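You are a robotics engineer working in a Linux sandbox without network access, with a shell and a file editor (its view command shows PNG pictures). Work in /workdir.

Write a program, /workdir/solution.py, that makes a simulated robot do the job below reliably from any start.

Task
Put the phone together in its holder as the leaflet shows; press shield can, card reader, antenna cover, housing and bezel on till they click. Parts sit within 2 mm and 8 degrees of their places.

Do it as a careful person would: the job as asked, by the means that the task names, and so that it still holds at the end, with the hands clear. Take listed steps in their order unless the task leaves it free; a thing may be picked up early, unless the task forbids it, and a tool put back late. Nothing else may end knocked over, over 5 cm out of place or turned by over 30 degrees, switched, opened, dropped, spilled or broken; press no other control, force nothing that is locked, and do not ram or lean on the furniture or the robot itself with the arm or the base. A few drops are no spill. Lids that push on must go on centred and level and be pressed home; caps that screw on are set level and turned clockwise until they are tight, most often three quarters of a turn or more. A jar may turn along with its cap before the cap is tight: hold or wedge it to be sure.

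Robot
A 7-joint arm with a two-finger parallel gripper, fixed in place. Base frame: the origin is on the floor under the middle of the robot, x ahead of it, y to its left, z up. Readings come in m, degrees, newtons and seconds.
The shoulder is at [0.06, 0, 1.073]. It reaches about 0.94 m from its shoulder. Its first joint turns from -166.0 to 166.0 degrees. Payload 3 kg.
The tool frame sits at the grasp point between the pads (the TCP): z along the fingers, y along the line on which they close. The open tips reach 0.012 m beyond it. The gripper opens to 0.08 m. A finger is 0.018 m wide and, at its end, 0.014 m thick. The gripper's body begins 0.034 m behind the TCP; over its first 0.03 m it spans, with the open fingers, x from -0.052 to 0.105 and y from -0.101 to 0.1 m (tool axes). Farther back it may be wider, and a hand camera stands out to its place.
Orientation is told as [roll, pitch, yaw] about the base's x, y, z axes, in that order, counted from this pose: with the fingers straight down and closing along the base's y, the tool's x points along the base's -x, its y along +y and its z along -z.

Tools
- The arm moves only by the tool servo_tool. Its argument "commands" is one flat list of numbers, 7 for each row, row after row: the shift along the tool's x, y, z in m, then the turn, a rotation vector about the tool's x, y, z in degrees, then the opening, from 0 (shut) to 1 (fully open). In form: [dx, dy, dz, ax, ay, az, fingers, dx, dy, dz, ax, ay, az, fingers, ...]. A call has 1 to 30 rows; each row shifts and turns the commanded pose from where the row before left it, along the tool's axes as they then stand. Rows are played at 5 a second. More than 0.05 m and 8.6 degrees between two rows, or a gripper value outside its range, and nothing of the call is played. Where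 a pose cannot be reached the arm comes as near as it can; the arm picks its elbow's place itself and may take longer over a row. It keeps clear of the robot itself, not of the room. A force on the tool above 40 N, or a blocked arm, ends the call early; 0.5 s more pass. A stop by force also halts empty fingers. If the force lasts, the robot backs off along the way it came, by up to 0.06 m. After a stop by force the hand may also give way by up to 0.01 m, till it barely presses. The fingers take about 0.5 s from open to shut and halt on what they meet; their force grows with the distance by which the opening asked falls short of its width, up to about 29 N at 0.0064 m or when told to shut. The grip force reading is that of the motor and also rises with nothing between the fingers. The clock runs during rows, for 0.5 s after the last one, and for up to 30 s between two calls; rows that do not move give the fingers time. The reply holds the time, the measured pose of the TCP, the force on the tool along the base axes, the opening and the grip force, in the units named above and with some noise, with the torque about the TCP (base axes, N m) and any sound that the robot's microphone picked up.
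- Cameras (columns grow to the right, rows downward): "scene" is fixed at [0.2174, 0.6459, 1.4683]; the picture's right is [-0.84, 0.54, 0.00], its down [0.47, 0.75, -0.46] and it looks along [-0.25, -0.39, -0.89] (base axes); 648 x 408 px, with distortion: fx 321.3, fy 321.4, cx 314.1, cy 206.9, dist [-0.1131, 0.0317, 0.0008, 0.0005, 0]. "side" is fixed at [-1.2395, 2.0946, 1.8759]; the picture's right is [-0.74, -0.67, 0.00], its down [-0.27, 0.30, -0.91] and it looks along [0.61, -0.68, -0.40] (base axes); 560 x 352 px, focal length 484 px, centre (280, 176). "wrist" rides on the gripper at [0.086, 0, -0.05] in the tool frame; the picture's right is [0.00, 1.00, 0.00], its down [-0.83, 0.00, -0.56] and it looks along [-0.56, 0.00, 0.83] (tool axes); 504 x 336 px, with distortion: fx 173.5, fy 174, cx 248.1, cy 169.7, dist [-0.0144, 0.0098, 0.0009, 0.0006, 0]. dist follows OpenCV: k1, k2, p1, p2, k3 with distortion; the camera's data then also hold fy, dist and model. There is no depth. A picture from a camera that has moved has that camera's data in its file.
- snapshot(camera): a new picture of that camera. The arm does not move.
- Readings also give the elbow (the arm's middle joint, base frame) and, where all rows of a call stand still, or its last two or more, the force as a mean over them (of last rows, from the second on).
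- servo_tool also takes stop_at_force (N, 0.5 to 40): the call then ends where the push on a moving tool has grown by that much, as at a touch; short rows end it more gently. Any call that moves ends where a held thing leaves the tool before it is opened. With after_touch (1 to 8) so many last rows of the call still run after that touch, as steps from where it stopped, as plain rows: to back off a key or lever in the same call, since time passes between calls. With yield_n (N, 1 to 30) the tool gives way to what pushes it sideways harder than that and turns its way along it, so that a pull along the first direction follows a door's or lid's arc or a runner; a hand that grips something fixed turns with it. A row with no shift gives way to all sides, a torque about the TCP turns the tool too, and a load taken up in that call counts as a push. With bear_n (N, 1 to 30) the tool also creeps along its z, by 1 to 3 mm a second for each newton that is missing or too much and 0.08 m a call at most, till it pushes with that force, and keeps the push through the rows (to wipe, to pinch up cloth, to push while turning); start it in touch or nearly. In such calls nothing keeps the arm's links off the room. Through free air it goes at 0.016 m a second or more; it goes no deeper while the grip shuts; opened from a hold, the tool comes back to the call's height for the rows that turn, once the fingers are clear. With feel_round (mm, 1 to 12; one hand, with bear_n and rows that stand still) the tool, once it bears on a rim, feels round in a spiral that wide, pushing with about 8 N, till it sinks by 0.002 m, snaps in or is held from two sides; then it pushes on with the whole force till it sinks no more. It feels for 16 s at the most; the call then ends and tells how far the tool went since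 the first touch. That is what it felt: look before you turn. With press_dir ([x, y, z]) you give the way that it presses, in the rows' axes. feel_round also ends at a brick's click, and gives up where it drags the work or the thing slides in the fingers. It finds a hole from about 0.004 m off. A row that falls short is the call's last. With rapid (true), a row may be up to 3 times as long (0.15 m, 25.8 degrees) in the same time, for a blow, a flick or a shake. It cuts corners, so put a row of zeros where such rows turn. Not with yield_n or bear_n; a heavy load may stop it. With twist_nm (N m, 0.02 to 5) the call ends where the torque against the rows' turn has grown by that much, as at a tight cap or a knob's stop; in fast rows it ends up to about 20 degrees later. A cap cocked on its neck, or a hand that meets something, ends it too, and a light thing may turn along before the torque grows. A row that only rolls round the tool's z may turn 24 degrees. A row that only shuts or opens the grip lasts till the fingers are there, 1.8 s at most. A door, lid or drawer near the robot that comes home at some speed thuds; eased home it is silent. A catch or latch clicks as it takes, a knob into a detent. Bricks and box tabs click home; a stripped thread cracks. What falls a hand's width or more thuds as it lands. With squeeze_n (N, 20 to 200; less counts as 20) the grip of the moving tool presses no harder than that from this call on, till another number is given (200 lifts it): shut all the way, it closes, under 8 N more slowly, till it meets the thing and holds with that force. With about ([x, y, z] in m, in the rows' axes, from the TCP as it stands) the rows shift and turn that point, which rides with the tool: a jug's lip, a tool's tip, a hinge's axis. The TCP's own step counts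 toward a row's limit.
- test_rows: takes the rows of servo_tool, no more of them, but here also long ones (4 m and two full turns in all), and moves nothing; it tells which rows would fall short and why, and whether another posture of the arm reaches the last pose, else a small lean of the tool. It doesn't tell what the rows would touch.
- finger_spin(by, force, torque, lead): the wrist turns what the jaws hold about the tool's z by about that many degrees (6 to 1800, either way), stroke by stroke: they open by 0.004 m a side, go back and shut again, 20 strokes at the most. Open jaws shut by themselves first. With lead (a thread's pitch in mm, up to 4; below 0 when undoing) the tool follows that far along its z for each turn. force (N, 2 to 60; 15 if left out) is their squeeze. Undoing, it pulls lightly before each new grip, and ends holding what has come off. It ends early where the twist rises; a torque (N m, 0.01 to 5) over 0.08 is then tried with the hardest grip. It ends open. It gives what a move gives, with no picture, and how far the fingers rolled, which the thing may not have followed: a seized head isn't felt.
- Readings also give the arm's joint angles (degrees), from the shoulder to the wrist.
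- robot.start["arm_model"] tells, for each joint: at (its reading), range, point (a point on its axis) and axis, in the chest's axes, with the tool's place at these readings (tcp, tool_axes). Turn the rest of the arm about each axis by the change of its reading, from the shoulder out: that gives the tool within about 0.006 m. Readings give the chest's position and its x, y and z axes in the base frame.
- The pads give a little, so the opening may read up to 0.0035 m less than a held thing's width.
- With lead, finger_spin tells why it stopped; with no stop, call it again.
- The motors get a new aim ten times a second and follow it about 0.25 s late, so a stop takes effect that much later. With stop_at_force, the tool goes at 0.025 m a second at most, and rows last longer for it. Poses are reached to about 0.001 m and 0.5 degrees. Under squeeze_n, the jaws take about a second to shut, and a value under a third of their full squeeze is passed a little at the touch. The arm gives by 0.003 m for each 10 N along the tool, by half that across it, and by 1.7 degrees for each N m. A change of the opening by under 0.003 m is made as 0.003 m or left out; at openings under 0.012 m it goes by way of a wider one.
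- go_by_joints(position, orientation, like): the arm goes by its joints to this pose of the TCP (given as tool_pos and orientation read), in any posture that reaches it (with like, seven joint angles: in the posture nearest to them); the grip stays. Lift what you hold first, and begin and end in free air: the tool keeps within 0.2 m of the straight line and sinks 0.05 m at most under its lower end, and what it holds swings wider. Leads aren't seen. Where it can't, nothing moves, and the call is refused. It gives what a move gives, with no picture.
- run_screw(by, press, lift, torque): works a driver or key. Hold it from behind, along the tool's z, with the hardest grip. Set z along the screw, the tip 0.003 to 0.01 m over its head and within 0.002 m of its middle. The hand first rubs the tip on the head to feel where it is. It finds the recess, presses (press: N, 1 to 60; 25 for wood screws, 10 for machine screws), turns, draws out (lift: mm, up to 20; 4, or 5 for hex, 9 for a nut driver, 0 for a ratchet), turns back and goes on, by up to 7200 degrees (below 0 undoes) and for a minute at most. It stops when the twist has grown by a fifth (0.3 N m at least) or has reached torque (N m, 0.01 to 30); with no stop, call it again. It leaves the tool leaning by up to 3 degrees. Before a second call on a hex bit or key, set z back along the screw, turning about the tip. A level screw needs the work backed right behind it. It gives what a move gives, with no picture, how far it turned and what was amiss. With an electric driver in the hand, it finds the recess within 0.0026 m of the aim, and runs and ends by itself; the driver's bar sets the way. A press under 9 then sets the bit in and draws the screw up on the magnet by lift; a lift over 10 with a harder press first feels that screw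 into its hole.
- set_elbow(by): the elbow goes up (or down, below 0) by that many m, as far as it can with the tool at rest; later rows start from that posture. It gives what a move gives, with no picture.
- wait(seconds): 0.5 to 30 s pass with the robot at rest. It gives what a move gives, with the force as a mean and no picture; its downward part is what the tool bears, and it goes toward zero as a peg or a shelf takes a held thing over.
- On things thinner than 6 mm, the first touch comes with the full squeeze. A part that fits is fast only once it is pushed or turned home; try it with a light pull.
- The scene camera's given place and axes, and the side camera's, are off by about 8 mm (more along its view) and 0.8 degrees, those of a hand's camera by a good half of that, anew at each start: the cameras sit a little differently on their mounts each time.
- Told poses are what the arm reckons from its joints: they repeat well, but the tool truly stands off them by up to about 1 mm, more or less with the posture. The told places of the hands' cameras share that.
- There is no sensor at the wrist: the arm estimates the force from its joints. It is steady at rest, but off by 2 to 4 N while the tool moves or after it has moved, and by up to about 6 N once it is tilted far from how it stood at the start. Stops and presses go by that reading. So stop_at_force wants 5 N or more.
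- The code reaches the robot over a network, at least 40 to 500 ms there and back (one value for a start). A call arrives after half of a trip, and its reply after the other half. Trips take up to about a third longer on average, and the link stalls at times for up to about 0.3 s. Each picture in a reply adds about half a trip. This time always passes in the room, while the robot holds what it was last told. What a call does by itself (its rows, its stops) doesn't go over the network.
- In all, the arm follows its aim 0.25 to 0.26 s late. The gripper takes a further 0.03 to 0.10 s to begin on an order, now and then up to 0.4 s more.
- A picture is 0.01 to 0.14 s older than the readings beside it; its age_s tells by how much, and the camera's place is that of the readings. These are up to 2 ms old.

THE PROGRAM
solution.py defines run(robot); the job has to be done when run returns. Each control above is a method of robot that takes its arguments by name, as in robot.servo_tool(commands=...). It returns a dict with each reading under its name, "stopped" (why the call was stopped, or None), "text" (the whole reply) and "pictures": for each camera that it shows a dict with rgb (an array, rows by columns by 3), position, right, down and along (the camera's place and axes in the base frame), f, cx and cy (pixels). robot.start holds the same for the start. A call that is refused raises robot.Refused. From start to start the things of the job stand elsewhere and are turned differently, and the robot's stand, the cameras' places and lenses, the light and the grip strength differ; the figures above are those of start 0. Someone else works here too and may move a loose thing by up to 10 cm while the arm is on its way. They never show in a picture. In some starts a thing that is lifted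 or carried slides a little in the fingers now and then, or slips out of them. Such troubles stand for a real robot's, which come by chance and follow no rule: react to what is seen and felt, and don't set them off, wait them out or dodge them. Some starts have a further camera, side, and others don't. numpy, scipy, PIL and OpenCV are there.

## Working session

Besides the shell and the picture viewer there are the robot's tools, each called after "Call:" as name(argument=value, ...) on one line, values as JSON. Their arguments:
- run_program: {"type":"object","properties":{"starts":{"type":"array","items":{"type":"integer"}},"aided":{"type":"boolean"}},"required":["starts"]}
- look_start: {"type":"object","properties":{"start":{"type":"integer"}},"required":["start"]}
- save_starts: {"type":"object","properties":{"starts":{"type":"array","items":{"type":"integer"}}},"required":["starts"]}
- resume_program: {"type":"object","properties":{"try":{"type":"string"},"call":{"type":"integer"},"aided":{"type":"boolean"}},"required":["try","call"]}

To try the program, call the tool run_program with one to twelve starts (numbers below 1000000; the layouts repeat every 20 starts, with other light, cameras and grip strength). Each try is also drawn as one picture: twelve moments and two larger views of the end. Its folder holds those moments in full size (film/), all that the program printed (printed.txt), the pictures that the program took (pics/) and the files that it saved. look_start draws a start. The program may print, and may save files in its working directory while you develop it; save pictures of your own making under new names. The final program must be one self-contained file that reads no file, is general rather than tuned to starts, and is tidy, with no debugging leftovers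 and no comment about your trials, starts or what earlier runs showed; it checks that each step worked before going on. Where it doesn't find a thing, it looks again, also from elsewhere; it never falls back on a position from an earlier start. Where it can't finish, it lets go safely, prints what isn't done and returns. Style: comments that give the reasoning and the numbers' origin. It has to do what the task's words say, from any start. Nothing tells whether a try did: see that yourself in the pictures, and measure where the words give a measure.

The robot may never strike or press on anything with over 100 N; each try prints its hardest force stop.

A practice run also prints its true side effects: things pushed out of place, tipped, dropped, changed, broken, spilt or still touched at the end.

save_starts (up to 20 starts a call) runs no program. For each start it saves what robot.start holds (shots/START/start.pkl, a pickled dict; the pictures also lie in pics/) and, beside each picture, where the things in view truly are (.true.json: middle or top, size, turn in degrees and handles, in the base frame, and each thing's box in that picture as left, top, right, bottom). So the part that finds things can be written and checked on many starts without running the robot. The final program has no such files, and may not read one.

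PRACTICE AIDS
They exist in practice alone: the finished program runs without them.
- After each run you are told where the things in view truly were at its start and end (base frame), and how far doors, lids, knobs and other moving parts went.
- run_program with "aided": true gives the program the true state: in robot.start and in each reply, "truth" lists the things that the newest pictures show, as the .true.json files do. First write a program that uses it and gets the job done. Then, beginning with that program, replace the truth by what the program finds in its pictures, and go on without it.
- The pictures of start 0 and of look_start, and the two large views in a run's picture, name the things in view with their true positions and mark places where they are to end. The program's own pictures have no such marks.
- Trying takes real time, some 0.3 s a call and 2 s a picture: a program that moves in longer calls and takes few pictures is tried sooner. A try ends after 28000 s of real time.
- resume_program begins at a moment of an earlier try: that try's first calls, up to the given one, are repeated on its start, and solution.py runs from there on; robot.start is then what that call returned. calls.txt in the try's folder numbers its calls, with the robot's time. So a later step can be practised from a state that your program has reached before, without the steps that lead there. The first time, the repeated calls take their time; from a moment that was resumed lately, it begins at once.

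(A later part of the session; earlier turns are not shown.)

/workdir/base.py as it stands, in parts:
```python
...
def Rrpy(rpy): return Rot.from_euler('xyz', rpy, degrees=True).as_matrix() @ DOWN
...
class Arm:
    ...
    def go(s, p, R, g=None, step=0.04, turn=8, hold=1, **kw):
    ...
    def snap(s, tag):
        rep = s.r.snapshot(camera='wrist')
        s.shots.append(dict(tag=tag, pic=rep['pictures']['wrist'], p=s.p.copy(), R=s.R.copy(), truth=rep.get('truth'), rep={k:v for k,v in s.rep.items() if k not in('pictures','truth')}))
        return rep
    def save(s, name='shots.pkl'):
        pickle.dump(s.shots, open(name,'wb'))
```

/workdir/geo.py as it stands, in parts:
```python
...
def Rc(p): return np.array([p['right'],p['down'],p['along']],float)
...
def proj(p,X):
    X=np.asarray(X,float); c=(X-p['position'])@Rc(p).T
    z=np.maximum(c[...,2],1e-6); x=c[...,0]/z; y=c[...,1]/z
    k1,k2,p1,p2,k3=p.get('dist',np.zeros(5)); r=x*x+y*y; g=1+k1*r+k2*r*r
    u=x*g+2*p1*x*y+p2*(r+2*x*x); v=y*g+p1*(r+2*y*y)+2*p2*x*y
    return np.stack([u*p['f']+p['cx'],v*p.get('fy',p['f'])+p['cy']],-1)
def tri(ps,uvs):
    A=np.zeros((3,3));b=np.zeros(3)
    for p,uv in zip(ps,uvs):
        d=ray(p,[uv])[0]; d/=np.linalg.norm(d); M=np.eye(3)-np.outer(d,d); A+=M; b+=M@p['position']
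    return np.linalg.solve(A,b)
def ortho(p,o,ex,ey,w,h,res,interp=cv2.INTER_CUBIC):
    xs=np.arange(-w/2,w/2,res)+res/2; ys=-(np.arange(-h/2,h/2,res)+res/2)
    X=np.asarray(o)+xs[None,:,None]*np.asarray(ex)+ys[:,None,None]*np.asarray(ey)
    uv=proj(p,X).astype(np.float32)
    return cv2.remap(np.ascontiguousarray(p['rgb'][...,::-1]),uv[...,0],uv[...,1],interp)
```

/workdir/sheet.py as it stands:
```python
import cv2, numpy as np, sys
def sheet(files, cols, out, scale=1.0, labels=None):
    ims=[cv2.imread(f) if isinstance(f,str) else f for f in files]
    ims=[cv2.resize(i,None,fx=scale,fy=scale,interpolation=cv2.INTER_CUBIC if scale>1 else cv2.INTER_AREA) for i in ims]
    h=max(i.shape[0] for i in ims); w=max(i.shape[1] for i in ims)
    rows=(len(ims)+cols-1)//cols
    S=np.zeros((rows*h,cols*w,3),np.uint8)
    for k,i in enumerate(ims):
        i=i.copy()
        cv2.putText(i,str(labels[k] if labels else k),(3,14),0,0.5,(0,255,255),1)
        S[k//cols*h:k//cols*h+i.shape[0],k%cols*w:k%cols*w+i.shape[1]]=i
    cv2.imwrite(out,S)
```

View /workdir/v/a.png

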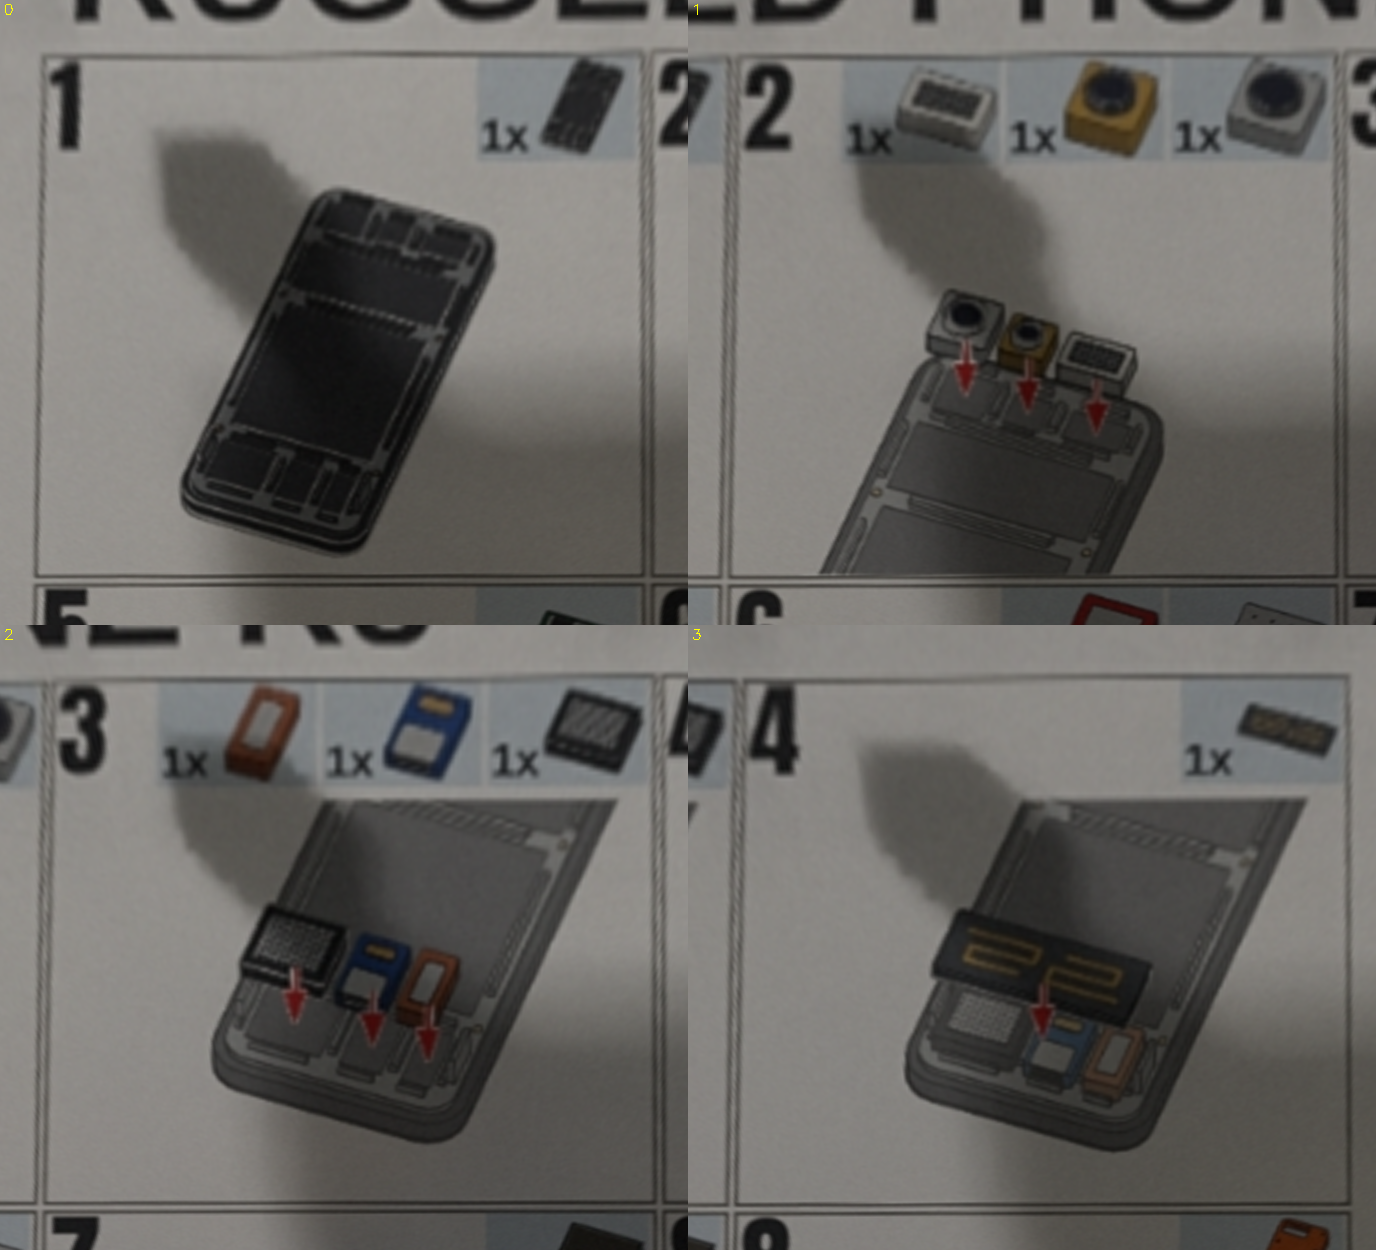

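View /workdir/v/b.png

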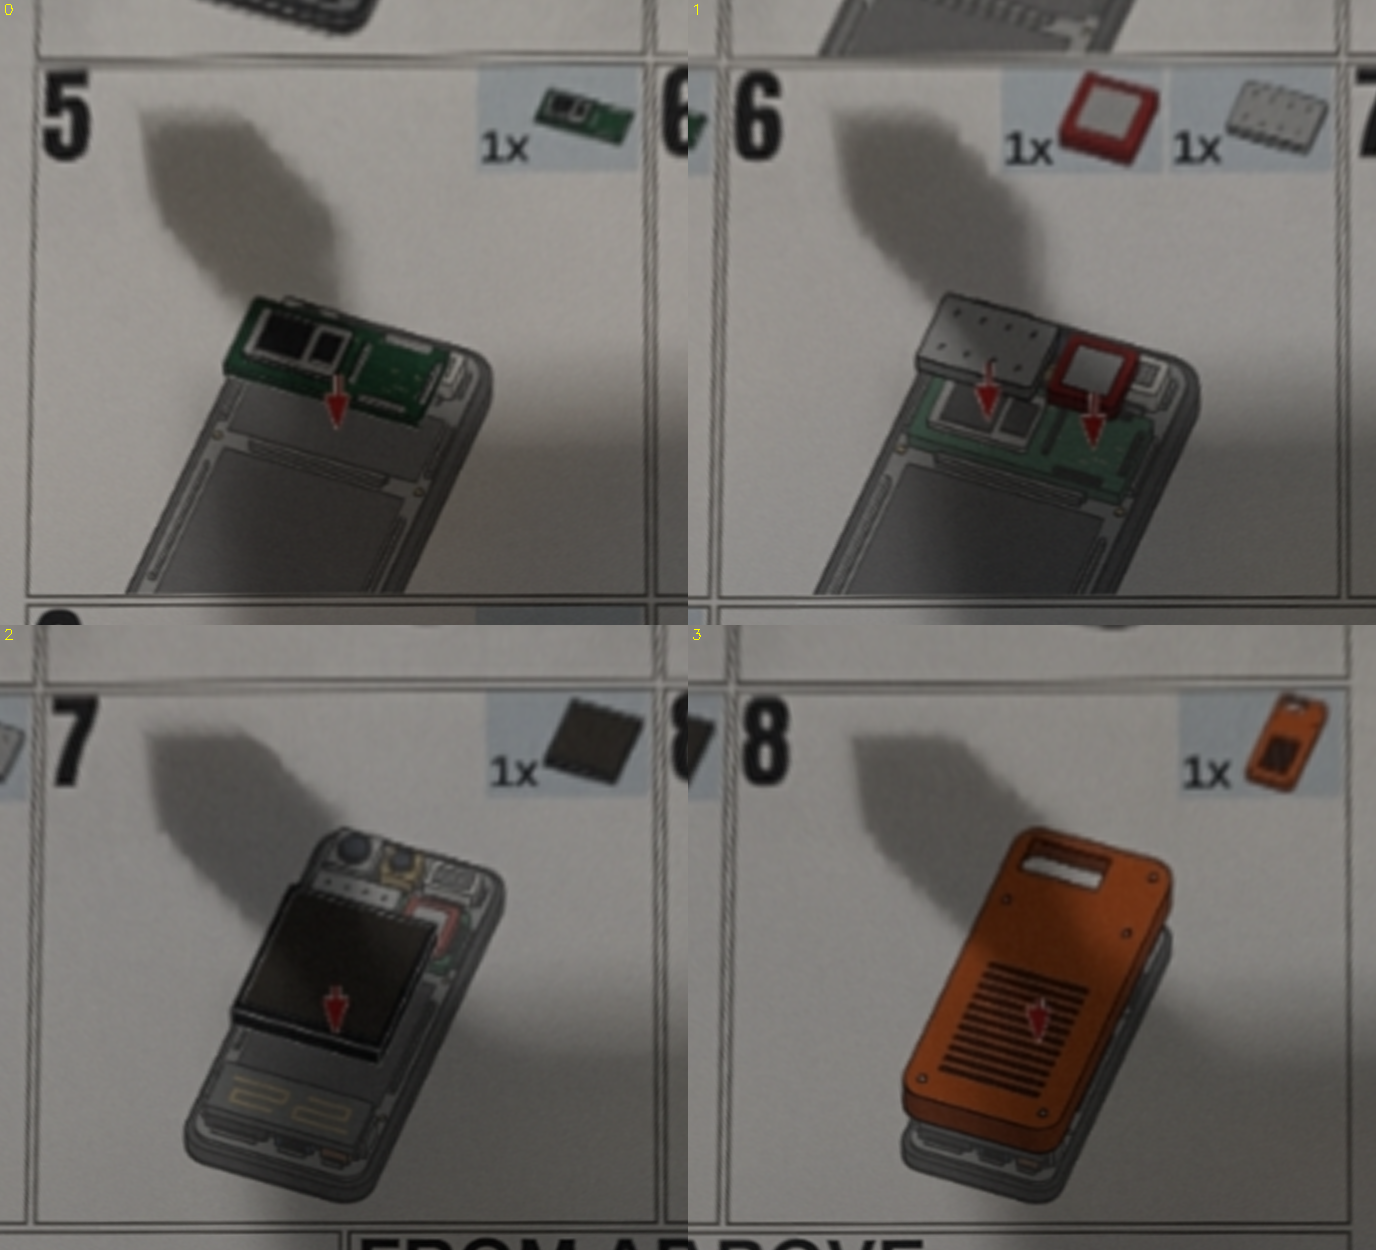

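View /workdir/v/c.png

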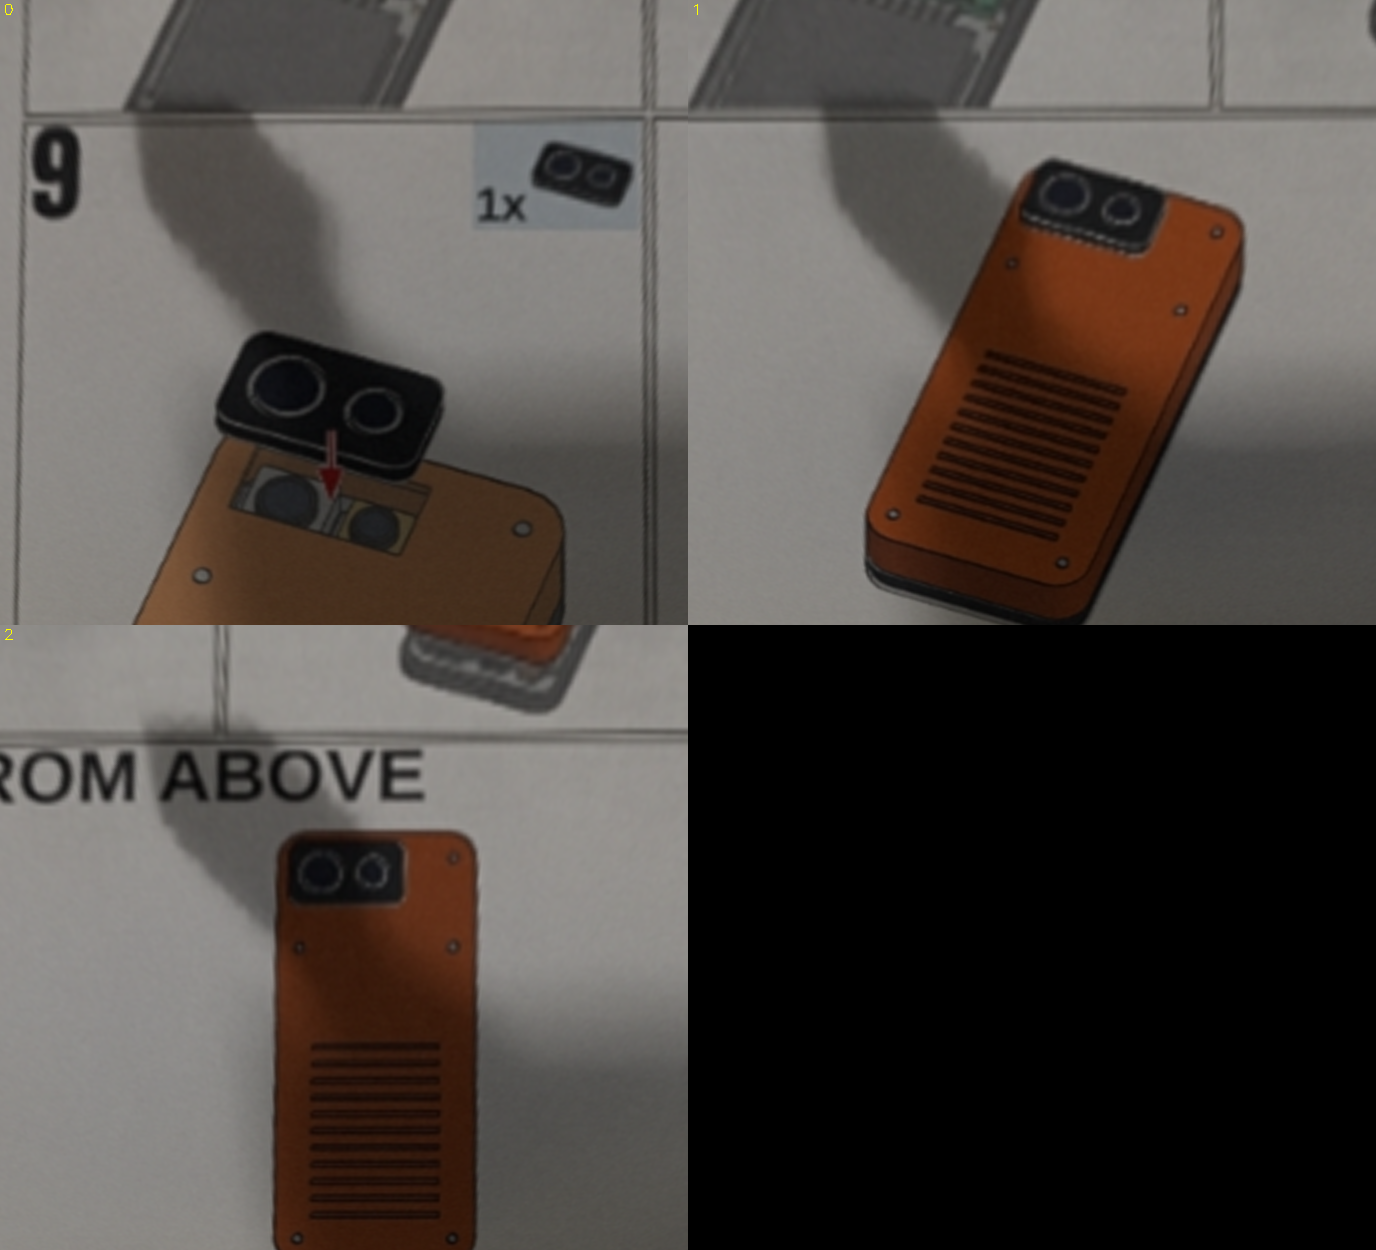

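```bash
cd /workdir; python3 -c "
from geo import *
from sheet import *
S=pickle.load(open('runs/005_start2/shots.pkl','rb'))
ims=[]
for i in [11,13,15,18]:
    s=S[i]
    im=s['pic']['rgb'][:260,:,::-1].astype(float)
    ims.append(np.clip((im/255)**0.7*300,0,255).astype(np.uint8))
sheet(ims,2,'v/a.png',1.9)
"
```

```text
(no output)
```

View /workdir/v/a.png

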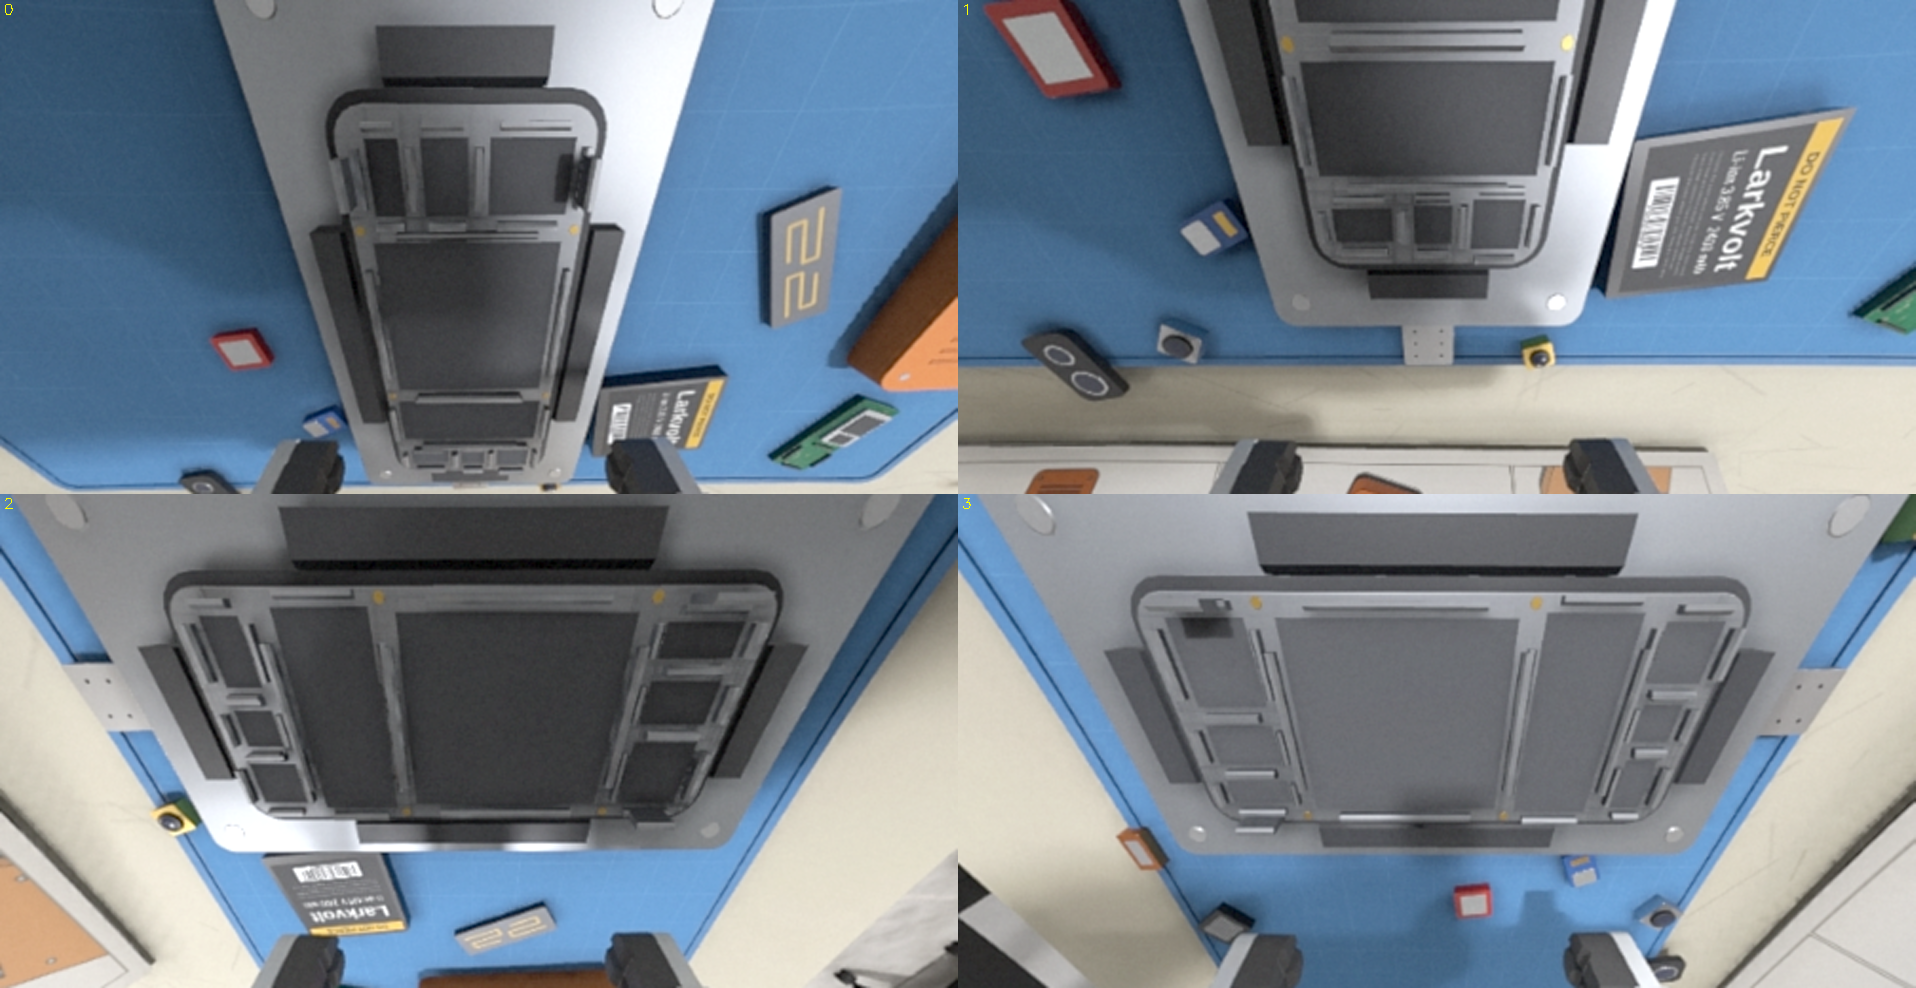

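```bash
cd /workdir; cat > cal1.py <<'E'
from geo import *
from scipy.optimize import least_squares
from scipy.spatial.transform import Rotation as Rot
def gold(p):
    im=p['rgb'].astype(np.float32)
    y=((im[...,0]+im[...,1])/2-im[...,2])
    return y
def find(p,X,r=0.008):
    uv=proj(p,X); d=(X-p['position'])@p['along']; R=int(r/d*p['f'])+1
    u,v=int(uv[0]),int(uv[1])
    if u<R or v<R or u>503-R or v>335-R: return None
    y=gold(p)[v-R:v+R+1,u-R:u+R+1]; y=y-np.median(y)
    g=cv2.GaussianBlur(y,(0,0),1); j,i=np.unravel_index(g.argmax(),g.shape)
    if g.max()<10: return None
    yy,xx=np.mgrid[:2*R+1,:2*R+1]
    w=np.clip(y-0.25*g.max(),0,None)*(np.hypot(xx-i,yy-j)<0.002/d*p['f']+2)
    return np.array([u-R+(w*xx).sum()/w.sum(),v-R+(w*yy).sum()/w.sum()])
def fix(p,x):
    q=dict(p); R=Rc(p); q['position']=p['position']+x[:3]@R
    R=Rot.from_rotvec(x[3:6]).as_matrix()@R
    q['right'],q['down'],q['along']=R
    return q
if __name__=='__main__':
    S=pickle.load(open('runs/005_start2/shots.pkl','rb'))[11:]
    S0=pickle.load(open('runs/004_start2/shots.pkl','rb'))[3:]
    k=1.9
    P=[tri([S[0]['pic'],S[4]['pic']],[(360/k,231/k),(658/k,(597-494)/k)]),tri([S[0]['pic'],S[4]['pic']],[(574/k,230/k),(602/k,(811-494)/k)]),
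       tri([S[0]['pic'],S[4]['pic']],[(392/k,396/k),(378/k,(597-494)/k)]),tri([S[0]['pic'],S[4]['pic']],[(546/k,396/k),(406/k,(812-494)/k)])]
    print(np.array(P))
    S=S+S0
    obs=[(i,j,find(s['pic'],P[j])) for i,s in enumerate(S) for j in range(4)]
    obs=[o for o in obs if o[2] is not None]
    def res(x):
        return np.concatenate([proj(fix(S[i]['pic'],x),x[6+3*j:9+3*j])-uv for i,j,uv in obs]+[x[:3]/0.01*.3,x[3:6]/0.02*.3])
    r=least_squares(res,np.r_[np.zeros(6),np.ravel(P)],loss='soft_l1',f_scale=0.5,x_scale=1e-3)
    print(r.x[:3]*1000,np.degrees(r.x[3:6])); print(r.x[6:].reshape(4,3).round(5))
    for o,e in zip(obs,res(r.x)[:-6].reshape(-1,2)): print(o[0],o[1],e.round(2),end='; ')
    np.save('cal2.npy',r.x)
E
python3 cal1.py
```

```text
[[0.49951894 0.15379059 0.77812546]
 [0.49935022 0.20384911 0.77829604]
 [0.55430884 0.15379285 0.77810187]
 [0.55435289 0.20422949 0.77823409]]
[-1.01879642 -1.39415265  0.63946097] [ 0.17516481 -0.15470878 -0.23934325]
[[0.49928 0.15268 0.77501]
 [0.49934 0.20394 0.77507]
 [0.55535 0.15263 0.77512]
 [0.55543 0.20389 0.77526]]
0 0 [-0.35 -0.5 ]; 0 1 [-0.28 -0.44]; 0 2 [-0.31 -0.31]; 0 3 [-0.23 -0.34]; 1 2 [0.33 0.  ]; 1 3 [0.21 0.18]; 3 0 [0.06 0.16]; 3 1 [0.08 0.03]; 3 2 [-0.07  0.23]; 3 3 [ 0.03 -0.  ]; 4 0 [-0.31 -0.04]; 4 1 [-0.22 -0.14]; 4 2 [-0.34 -0.09]; 4 3 [-0.22  0.09]; 5 0 [ 0.39 -0.  ]; 5 1 [ 0.04 -0.02]; 5 2 [ 0.44 -0.19]; 5 3 [0.27 0.08]; 6 0 [-0.12 -0.1 ]; 6 1 [-0.17  0.31]; 6 2 [-0.63  0.02]; 6 3 [-0.63  0.44]; 7 0 [ 0.22 -0.51]; 7 1 [ 0.19 -0.77]; 7 2 [ 0.22 -0.6 ]; 7 3 [ 0.38 -0.62]; 8 0 [0.2  0.15]; 8 1 [-0.18  0.15]; 8 2 [0.02 0.05]; 8 3 [-0.03  0.02]; 9 0 [ 0.17 -0.03]; 9 1 [-0.11  0.01]; 10 0 [ 0.15 -0.13]; 10 1 [0.06 0.05]; 10 3 [-0.14  0.09]; 11 0 [0.09 1.11]; 11 1 [0.31 1.12]; 11 2 [0.14 1.25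]; 11 3 [0.21 1.14]; 
```

```bash
cd /workdir; cat > o1.py <<'E'
from cal1 import *
from sheet import *
x=np.load('cal2.npy'); P=x[6:].reshape(4,3)
S=pickle.load(open('runs/005_start2/shots.pkl','rb'))[11:]
def lock(p):
    p=fix(p,x); ob=[(j,find(p,P[j])) for j in range(4)]; ob=[o for o in ob if o[1] is not None]
    if not ob: return p
    r=least_squares(lambda d: np.concatenate([proj(fix(p,d),P[j])-uv for j,uv in ob]+[d[:3]/0.001*.2,d[3:]/0.002*.2]),np.zeros(6),x_scale=1e-3)
    return fix(p,r.x)
o=np.array([0.535,P[:,1].mean(),0.7751])
def grid(im,w,h,res,c=(0,0),step=0.005):
    im=im.copy()
    for t in np.arange(-0.2,0.2,step):
        u=int(round((t-c[0]+w/2)/res)); v=int(round((h/2-(t-c[1]))/res)); big=abs(round(t/step))%2==0
        if 0<=u<im.shape[1]:
            cv2.line(im,(u,0),(u,12 if big else 6),(0,255,255),1)
            if big: cv2.putText(im,str(int(round(t*1000))),(u-10,25),0,0.4,(0,255,255),1)
        if 0<=v<im.shape[0]:
            cv2.line(im,(0,v),(12 if big else 6,v),(0,255,255),1)
            if big: cv2.putText(im,str(int(round(t*1000))),(14,v+4),0,0.4,(0,255,255),1)
    return im
def br(im,g=0.7,k=330): return np.clip((im/255.)**g*k,0,255).astype(np.uint8)
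if __name__=='__main__':
    ims=[]
    for i,cy in [(2,0.04),(5,0.04),(8,0.04),(0,-0.04),(3,-0.04),(6,-0.04)]:
        p=lock(S[i]['pic'])
        ims.append(grid(br(ortho(p,o+[cy,0,0],[0,-1,0],[1,0,0],0.066,0.056,0.0001)),0.066,0.056,0.0001,(0,cy)))
    sheet(ims,3,'v/a.png')
E
python3 o1.py
```

```text
(no output)
```

View /workdir/v/a.png

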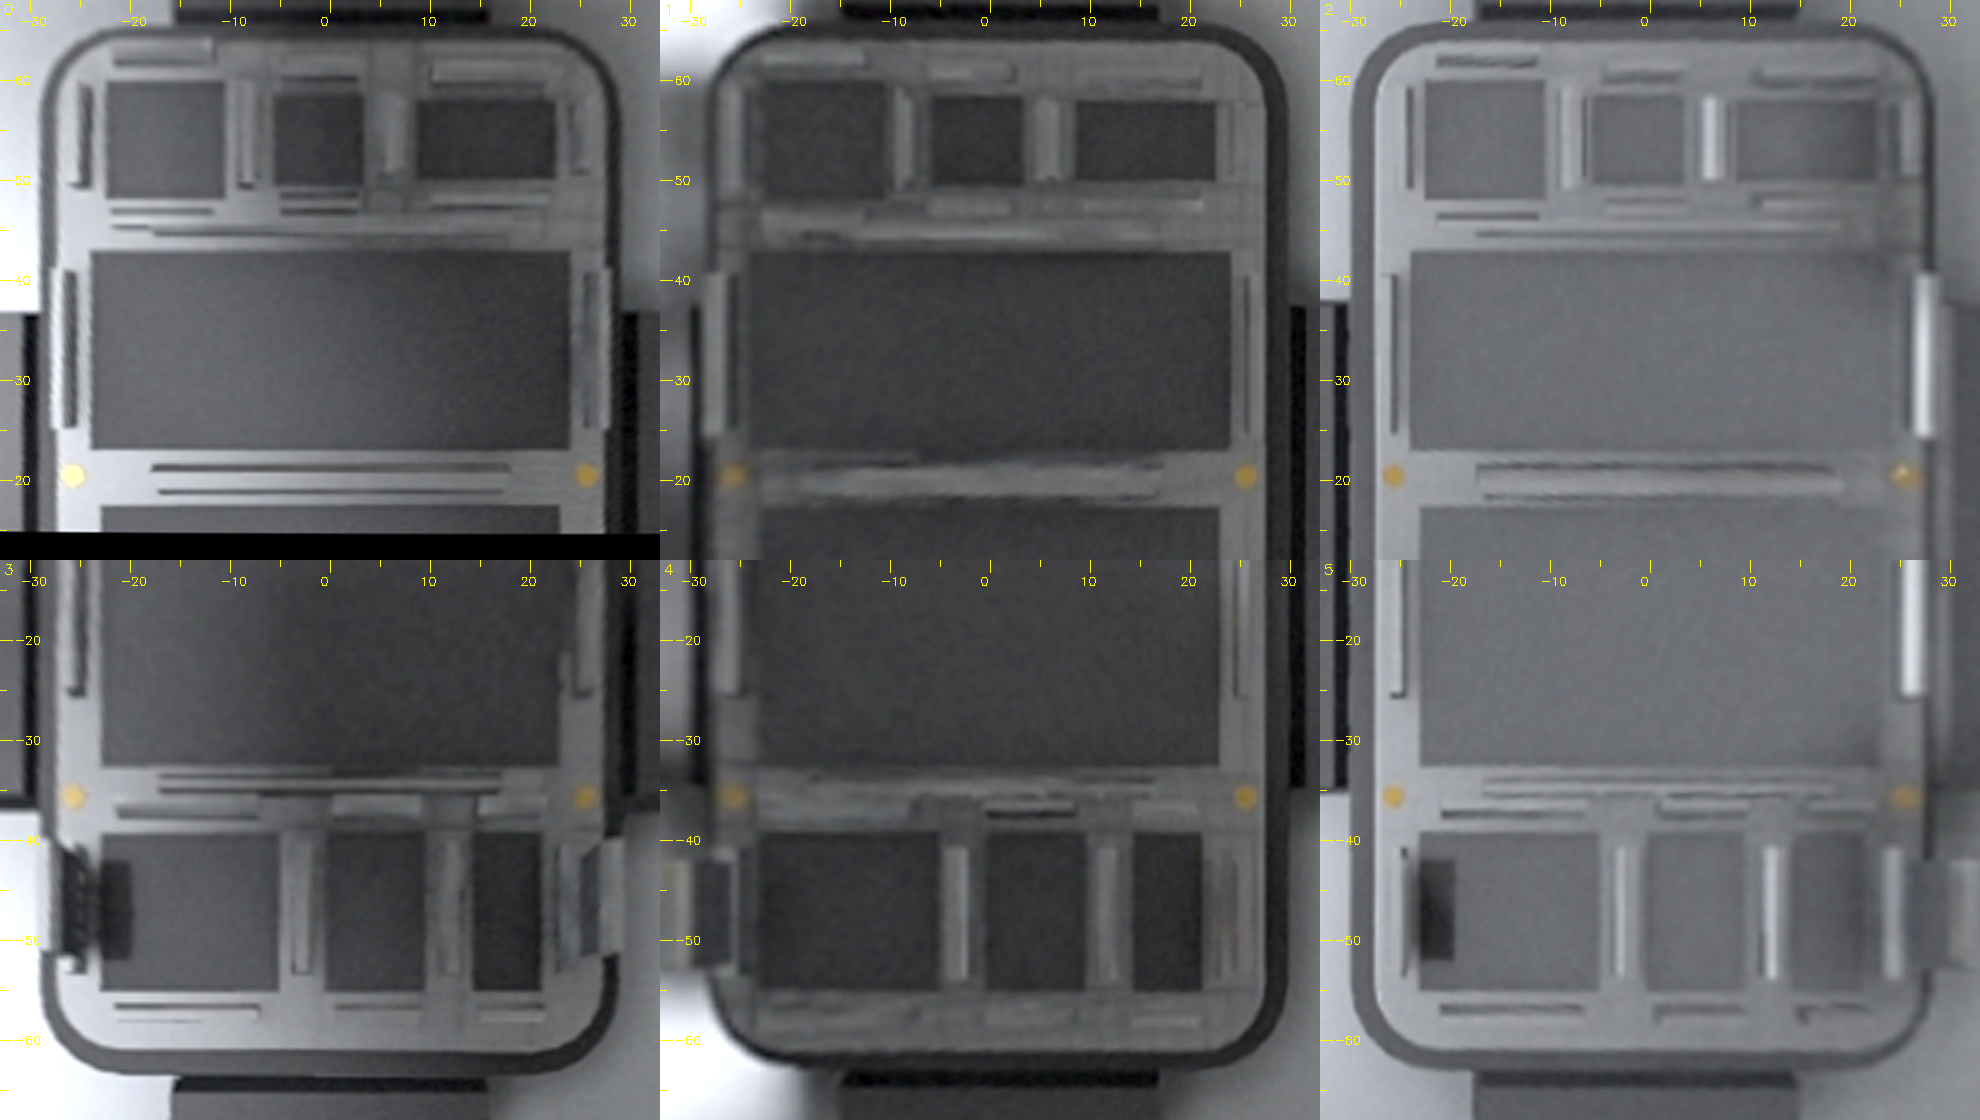

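```bash
cd /workdir; cat > ex3.py <<'E'
def run(robot):
    A = Arm(robot)
    T={t['name']:t for t in robot.start['truth']}
    f=T['phone frame']; c=np.array(f['centre']); a=np.radians(f['yaw']); ex=np.array([np.cos(a),np.sin(a),0]); ey=np.array([-np.sin(a),np.cos(a),0])
    y0=f['yaw']+90
    A.go([c[0],c[1],0.95],Rrpy([0,0,y0]),hold=2)
    for t in A.snap('top')['truth']: T[t['name']]=t
    def view(X,yaw,back,z,tag):
        R=Rrpy([0,0,yaw]); p=np.array([X[0],X[1],z])-R[:,0]*(0.086-back)
        if (p-c)@ey>0.11: return
        q=p-c; low = abs(q@ex)>0.12
        if low and z<0.81: p[2]=0.778
        A.go([A.p[0],A.p[1],max(A.p[2],0.815)],A.R,hold=0)
        A.go([p[0],p[1],max(p[2],0.815)],R,hold=0)
        A.go(p,R,hold=3); A.snap(tag)
    for dy in (0,-70,70):
        for n,t in sorted(T.items(),key=lambda kv:(np.array(kv[1]['centre'])-c)@ex):
            if n in('work tray','phone leaflet'): continue
            view(t['centre'],y0+dy,0.0 if dy==0 else 0.02,0.805,f'{n}|{dy}|0')
            view(t['centre'],y0+dy,0.07,0.805,f'{n}|{dy}|1')
    A.go([A.p[0],A.p[1],0.95],A.R)
    A.shots.append(T)
    A.save()
E
cat base.py ex3.py > solution.py
```

```text
(no output)
```

Call:
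run_program(starts=[5], aided=true)

```text
start 5: the program ran to its end; ended at 260 s after 291 calls; force stops 0; side effects: none; picture: runs/006_start5/film.png
truly, at the start (base frame, m): main camera middle [0.453, 0.527, 0.751], turned -128.0 degrees; small camera middle [0.507, 0.469, 0.751], turned 39.0 degrees; earpiece middle [0.556, 0.567, 0.75], turned 27.0 degrees; loudspeaker middle [0.501, 0.536, 0.75], turned 90.0 degrees; charging port middle [0.388, 0.48, 0.749], turned -151.0 degrees; haptic motor middle [0.425, 0.487, 0.75], turned 27.0 degrees; main board middle [0.288, 0.664, 0.75], turned -144.0 degrees; pouch battery middle [0.328, 0.725, 0.751], turned -45.0 degrees; shield can middle [0.359, 0.511, 0.749], turned -121.0 degrees; card reader middle [0.442, 0.666, 0.749], turned 132.0 degrees; antenna cover middle [0.158, 0.654, 0.749], turned -156.0 degrees; back housing middle [0.226, 0.742, 0.754], turned -45.0 degrees; camera bezel middle [0.435, 0.441, 0.75], turned 59.0 degrees; phone frame middle [0.357, 0.612, 0.774], turned -45.0 degrees; work tray middle [0.357, 0.612, 0.756], turned -45.0 degrees
truly, at the end (base frame, m): main camera middle [0.453, 0.527, 0.751], turned -128.0 degrees; small camera middle [0.507, 0.469, 0.751], turned 39.0 degrees; earpiece middle [0.556, 0.567, 0.75], turned 27.0 degrees; loudspeaker middle [0.501, 0.536, 0.75], turned 90.0 degrees; charging port middle [0.388, 0.48, 0.749], turned -151.0 degrees; haptic motor middle [0.425, 0.487, 0.75], turned 27.0 degrees; main board middle [0.288, 0.664, 0.75], turned -144.0 degrees; pouch battery middle [0.328, 0.725, 0.751], turned -45.0 degrees; shield can middle [0.359, 0.511, 0.749], turned -121.0 degrees; card reader middle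 [0.442, 0.666, 0.749], turned 132.0 degrees; antenna cover middle [0.158, 0.654, 0.749], turned -156.0 degrees; back housing middle [0.226, 0.742, 0.754], turned -45.0 degrees; camera bezel middle [0.435, 0.441, 0.75], turned 59.0 degrees; phone frame middle [0.357, 0.612, 0.774], turned -45.0 degrees; work tray middle [0.357, 0.612, 0.756], turned -45.0 degrees; phone leaflet middle [0.465, 0.876, 0.873], turned -50.0 degrees
```

```bash
cd /workdir; cat > cal2.py <<'E'
from cal1 import *
S=pickle.load(open('runs/006_start5/shots.pkl','rb')); T=S.pop()
f=T['phone frame']; c=np.array(f['centre']); a=np.radians(f['yaw']); ex=np.array([np.cos(a),np.sin(a),0]); ey=np.array([-np.sin(a),np.cos(a),0])
c[2]=0.7751
P=np.array([c+ex*x+ey*y for x in(-.0256,.0256) for y in (.019,-.037)])
x=np.r_[np.zeros(6),P.ravel()]
for it in range(3):
    P=x[6:].reshape(4,3)
    obs=[(i,j,find(fix(s['pic'],x),P[j],0.008 if it==0 else 0.004)) for i,s in enumerate(S) for j in range(4) if np.linalg.norm(P[j]-s['pic']['position'])<0.16]
    obs=[o for o in obs if o[2] is not None and o[2][1]<225]
    def res(x):
        return np.concatenate([proj(fix(S[i]['pic'],x),x[6+3*j:9+3*j])-uv for i,j,uv in obs]+[x[:3]/0.01*.3,x[3:6]/0.02*.3])
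    r=least_squares(res,x,loss='cauchy',f_scale=0.5,x_scale=1e-3); x=r.x
    e=res(x)[:-6].reshape(-1,2); print(len(obs),np.median(np.hypot(*e.T)),x[:3]*1000,np.degrees(x[3:6]))
P=x[6:].reshape(4,3)-c; print(np.c_[P@ex,P@ey,P[:,2]].round(5)*1000)
for o,q in list(zip(obs,e))[:60]: print(o[0],o[1],q.round(2),end='; ')
np.save('cal5.npy',x)
print(len(S))
E
python3 cal2.py
cat > o2.py <<'E'
from o1 import *
x=np.load('cal5.npy')
S=pickle.load(open('runs/006_start5/shots.pkl','rb')); T=S.pop()
def show(names,w,h,res,out,tags=('0|0','0|1','-70|0','70|0','70|1')):
    ims=[];lab=[]
    for n in names:
        t=T[n]; a=np.radians(t['yaw']); ex=np.array([np.cos(a),np.sin(a),0]); ey=np.array([-np.sin(a),np.cos(a),0])
        o=np.array(t['centre']); o[2]=0.747+t['size'][2]
        for tag in tags:
            s=[s for s in S if s['tag']==n+'|'+tag]
            if not s: ims.append(np.zeros((10,10,3),np.uint8)); lab.append(''); continue
            p=fix(s[0]['pic'],x); d=p['position']-o
            ims.append(grid(br(ortho(p,o,ex,ey,w,h,res),0.8,290),w,h,res)); lab.append('      %d %d %d'%(d@ex*1000,d@ey*1000,d[2]*1000))
    sheet(ims,len(tags),out,labels=lab)
if __name__=='__main__':
    show(['main camera','small camera','earpiece','loudspeaker','charging port','haptic motor'],0.03,0.028,0.0001,'v/a.png')
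E
python3 o2.py
```

```text
49 0.2498409764419435 [0.43822255 1.44325676 0.50771059] [-0.20645136 -0.23705087 -0.12689253]
50 0.24110325831796045 [ 0.44591941  1.88602354 -0.17202885] [-0.18370651 -0.23151141 -0.12869516]
50 0.24110325831796045 [ 0.44591941  1.88602354 -0.17202885] [-0.18370651 -0.23151141 -0.12869516]
[[-25.56  19.72  -1.61]
 [-25.59 -36.3   -1.6 ]
 [ 25.59  19.71  -1.62]
 [ 25.59 -36.35  -1.57]]
5 0 [0.01 0.04]; 6 0 [ 0.1  -0.03]; 6 2 [ 0.23 -0.12]; 7 0 [0.02 0.29]; 7 1 [0.09 0.22]; 7 3 [-0.02  0.08]; 8 0 [-0.2  -0.02]; 8 2 [-0.4  -0.08]; 9 0 [-0.14 -0.17]; 9 1 [-0.05 -0.11]; 9 2 [ 0.01 -0.05]; 9 3 [-0.15 -0.2 ]; 10 0 [0.06 0.07]; 10 1 [0.22 0.27]; 10 2 [0.27 0.08]; 10 3 [0.47 0.17]; 11 3 [-0.1  -0.01]; 12 2 [-0.04  0.07]; 12 3 [-0.19  0.1 ]; 13 3 [ 0.48 -0.07]; 27 0 [0.01 0.14]; 27 1 [-0.09 -0.01]; 29 0 [ 0.33 -0.28]; 29 1 [-0.   -0.36]; 31 0 [ 0.05 -0.22]; 31 2 [-0.03 -0.15]; 31 3 [-0.42 -0.21]; 32 0 [0.22 0.3 ]; 32 1 [0.31 0.14]; 32 2 [0.11 0.12]; 32 3 [0.35 0.09]; 33 0 [-0.1   0.01]; 33 2 [-0.01 -0.18]; 35 1 [-0.12  0.13]; 35 2 [-0.31  0.12]; 35 3 [-0.24  0.02]; 55 0 [ 0.16 -0.24]; 55 1 [ 0.19 -0.08]; 56 0 [-0.1   0.23]; 56 1 [0.15 0.29]; 56 2 [-0.18  0.22]; 57 0 [-0.   -0.23]; 57 1 [-0.15 -0.25]; 57 2 [-0.15  0.07]; 57 3 [ 0.01 -0.01]; 58 0 [ 0.25 -0.32]; 58 2 [ 0.21 -0.17]; 59 2 [-0.12  0.11]; 59 3 [-0.1   0.34]; 63 3 [-0.39 -0.57]; 73
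```

View /workdir/v/a.png

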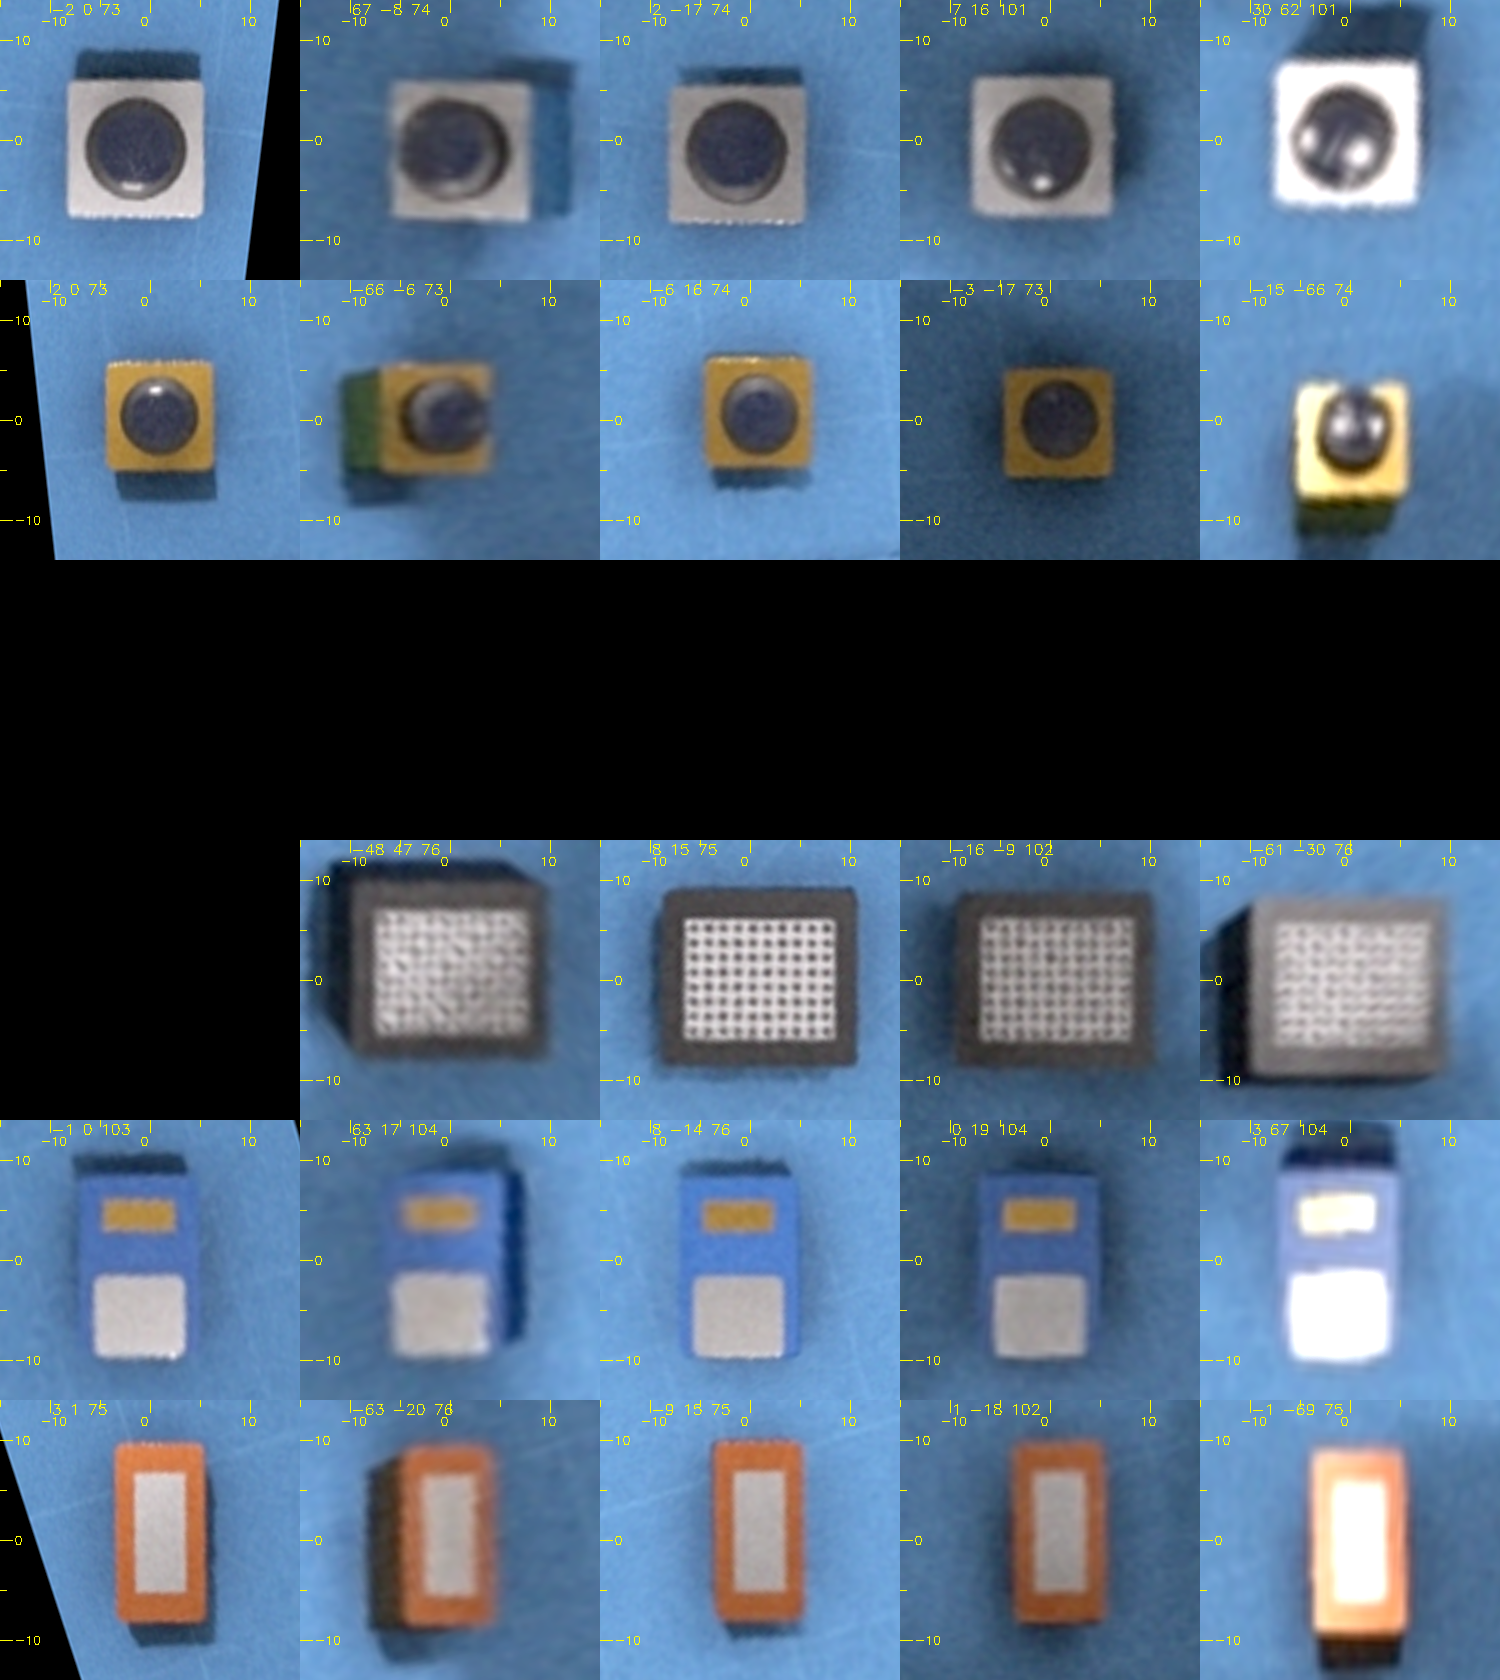

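```bash
cd /workdir; python3 -c "
from o2 import *
show(['main board','antenna cover','camera bezel','shield can','card reader'],0.058,0.028,0.0001,'v/a.png',tags=('-70|0','0|1','70|1'))
print([s['tag'] for s in S if 'earp' in s['tag'] or 'card' in s['tag']])
"
```

```text
['card reader|-70|1', 'card reader|70|1']
```

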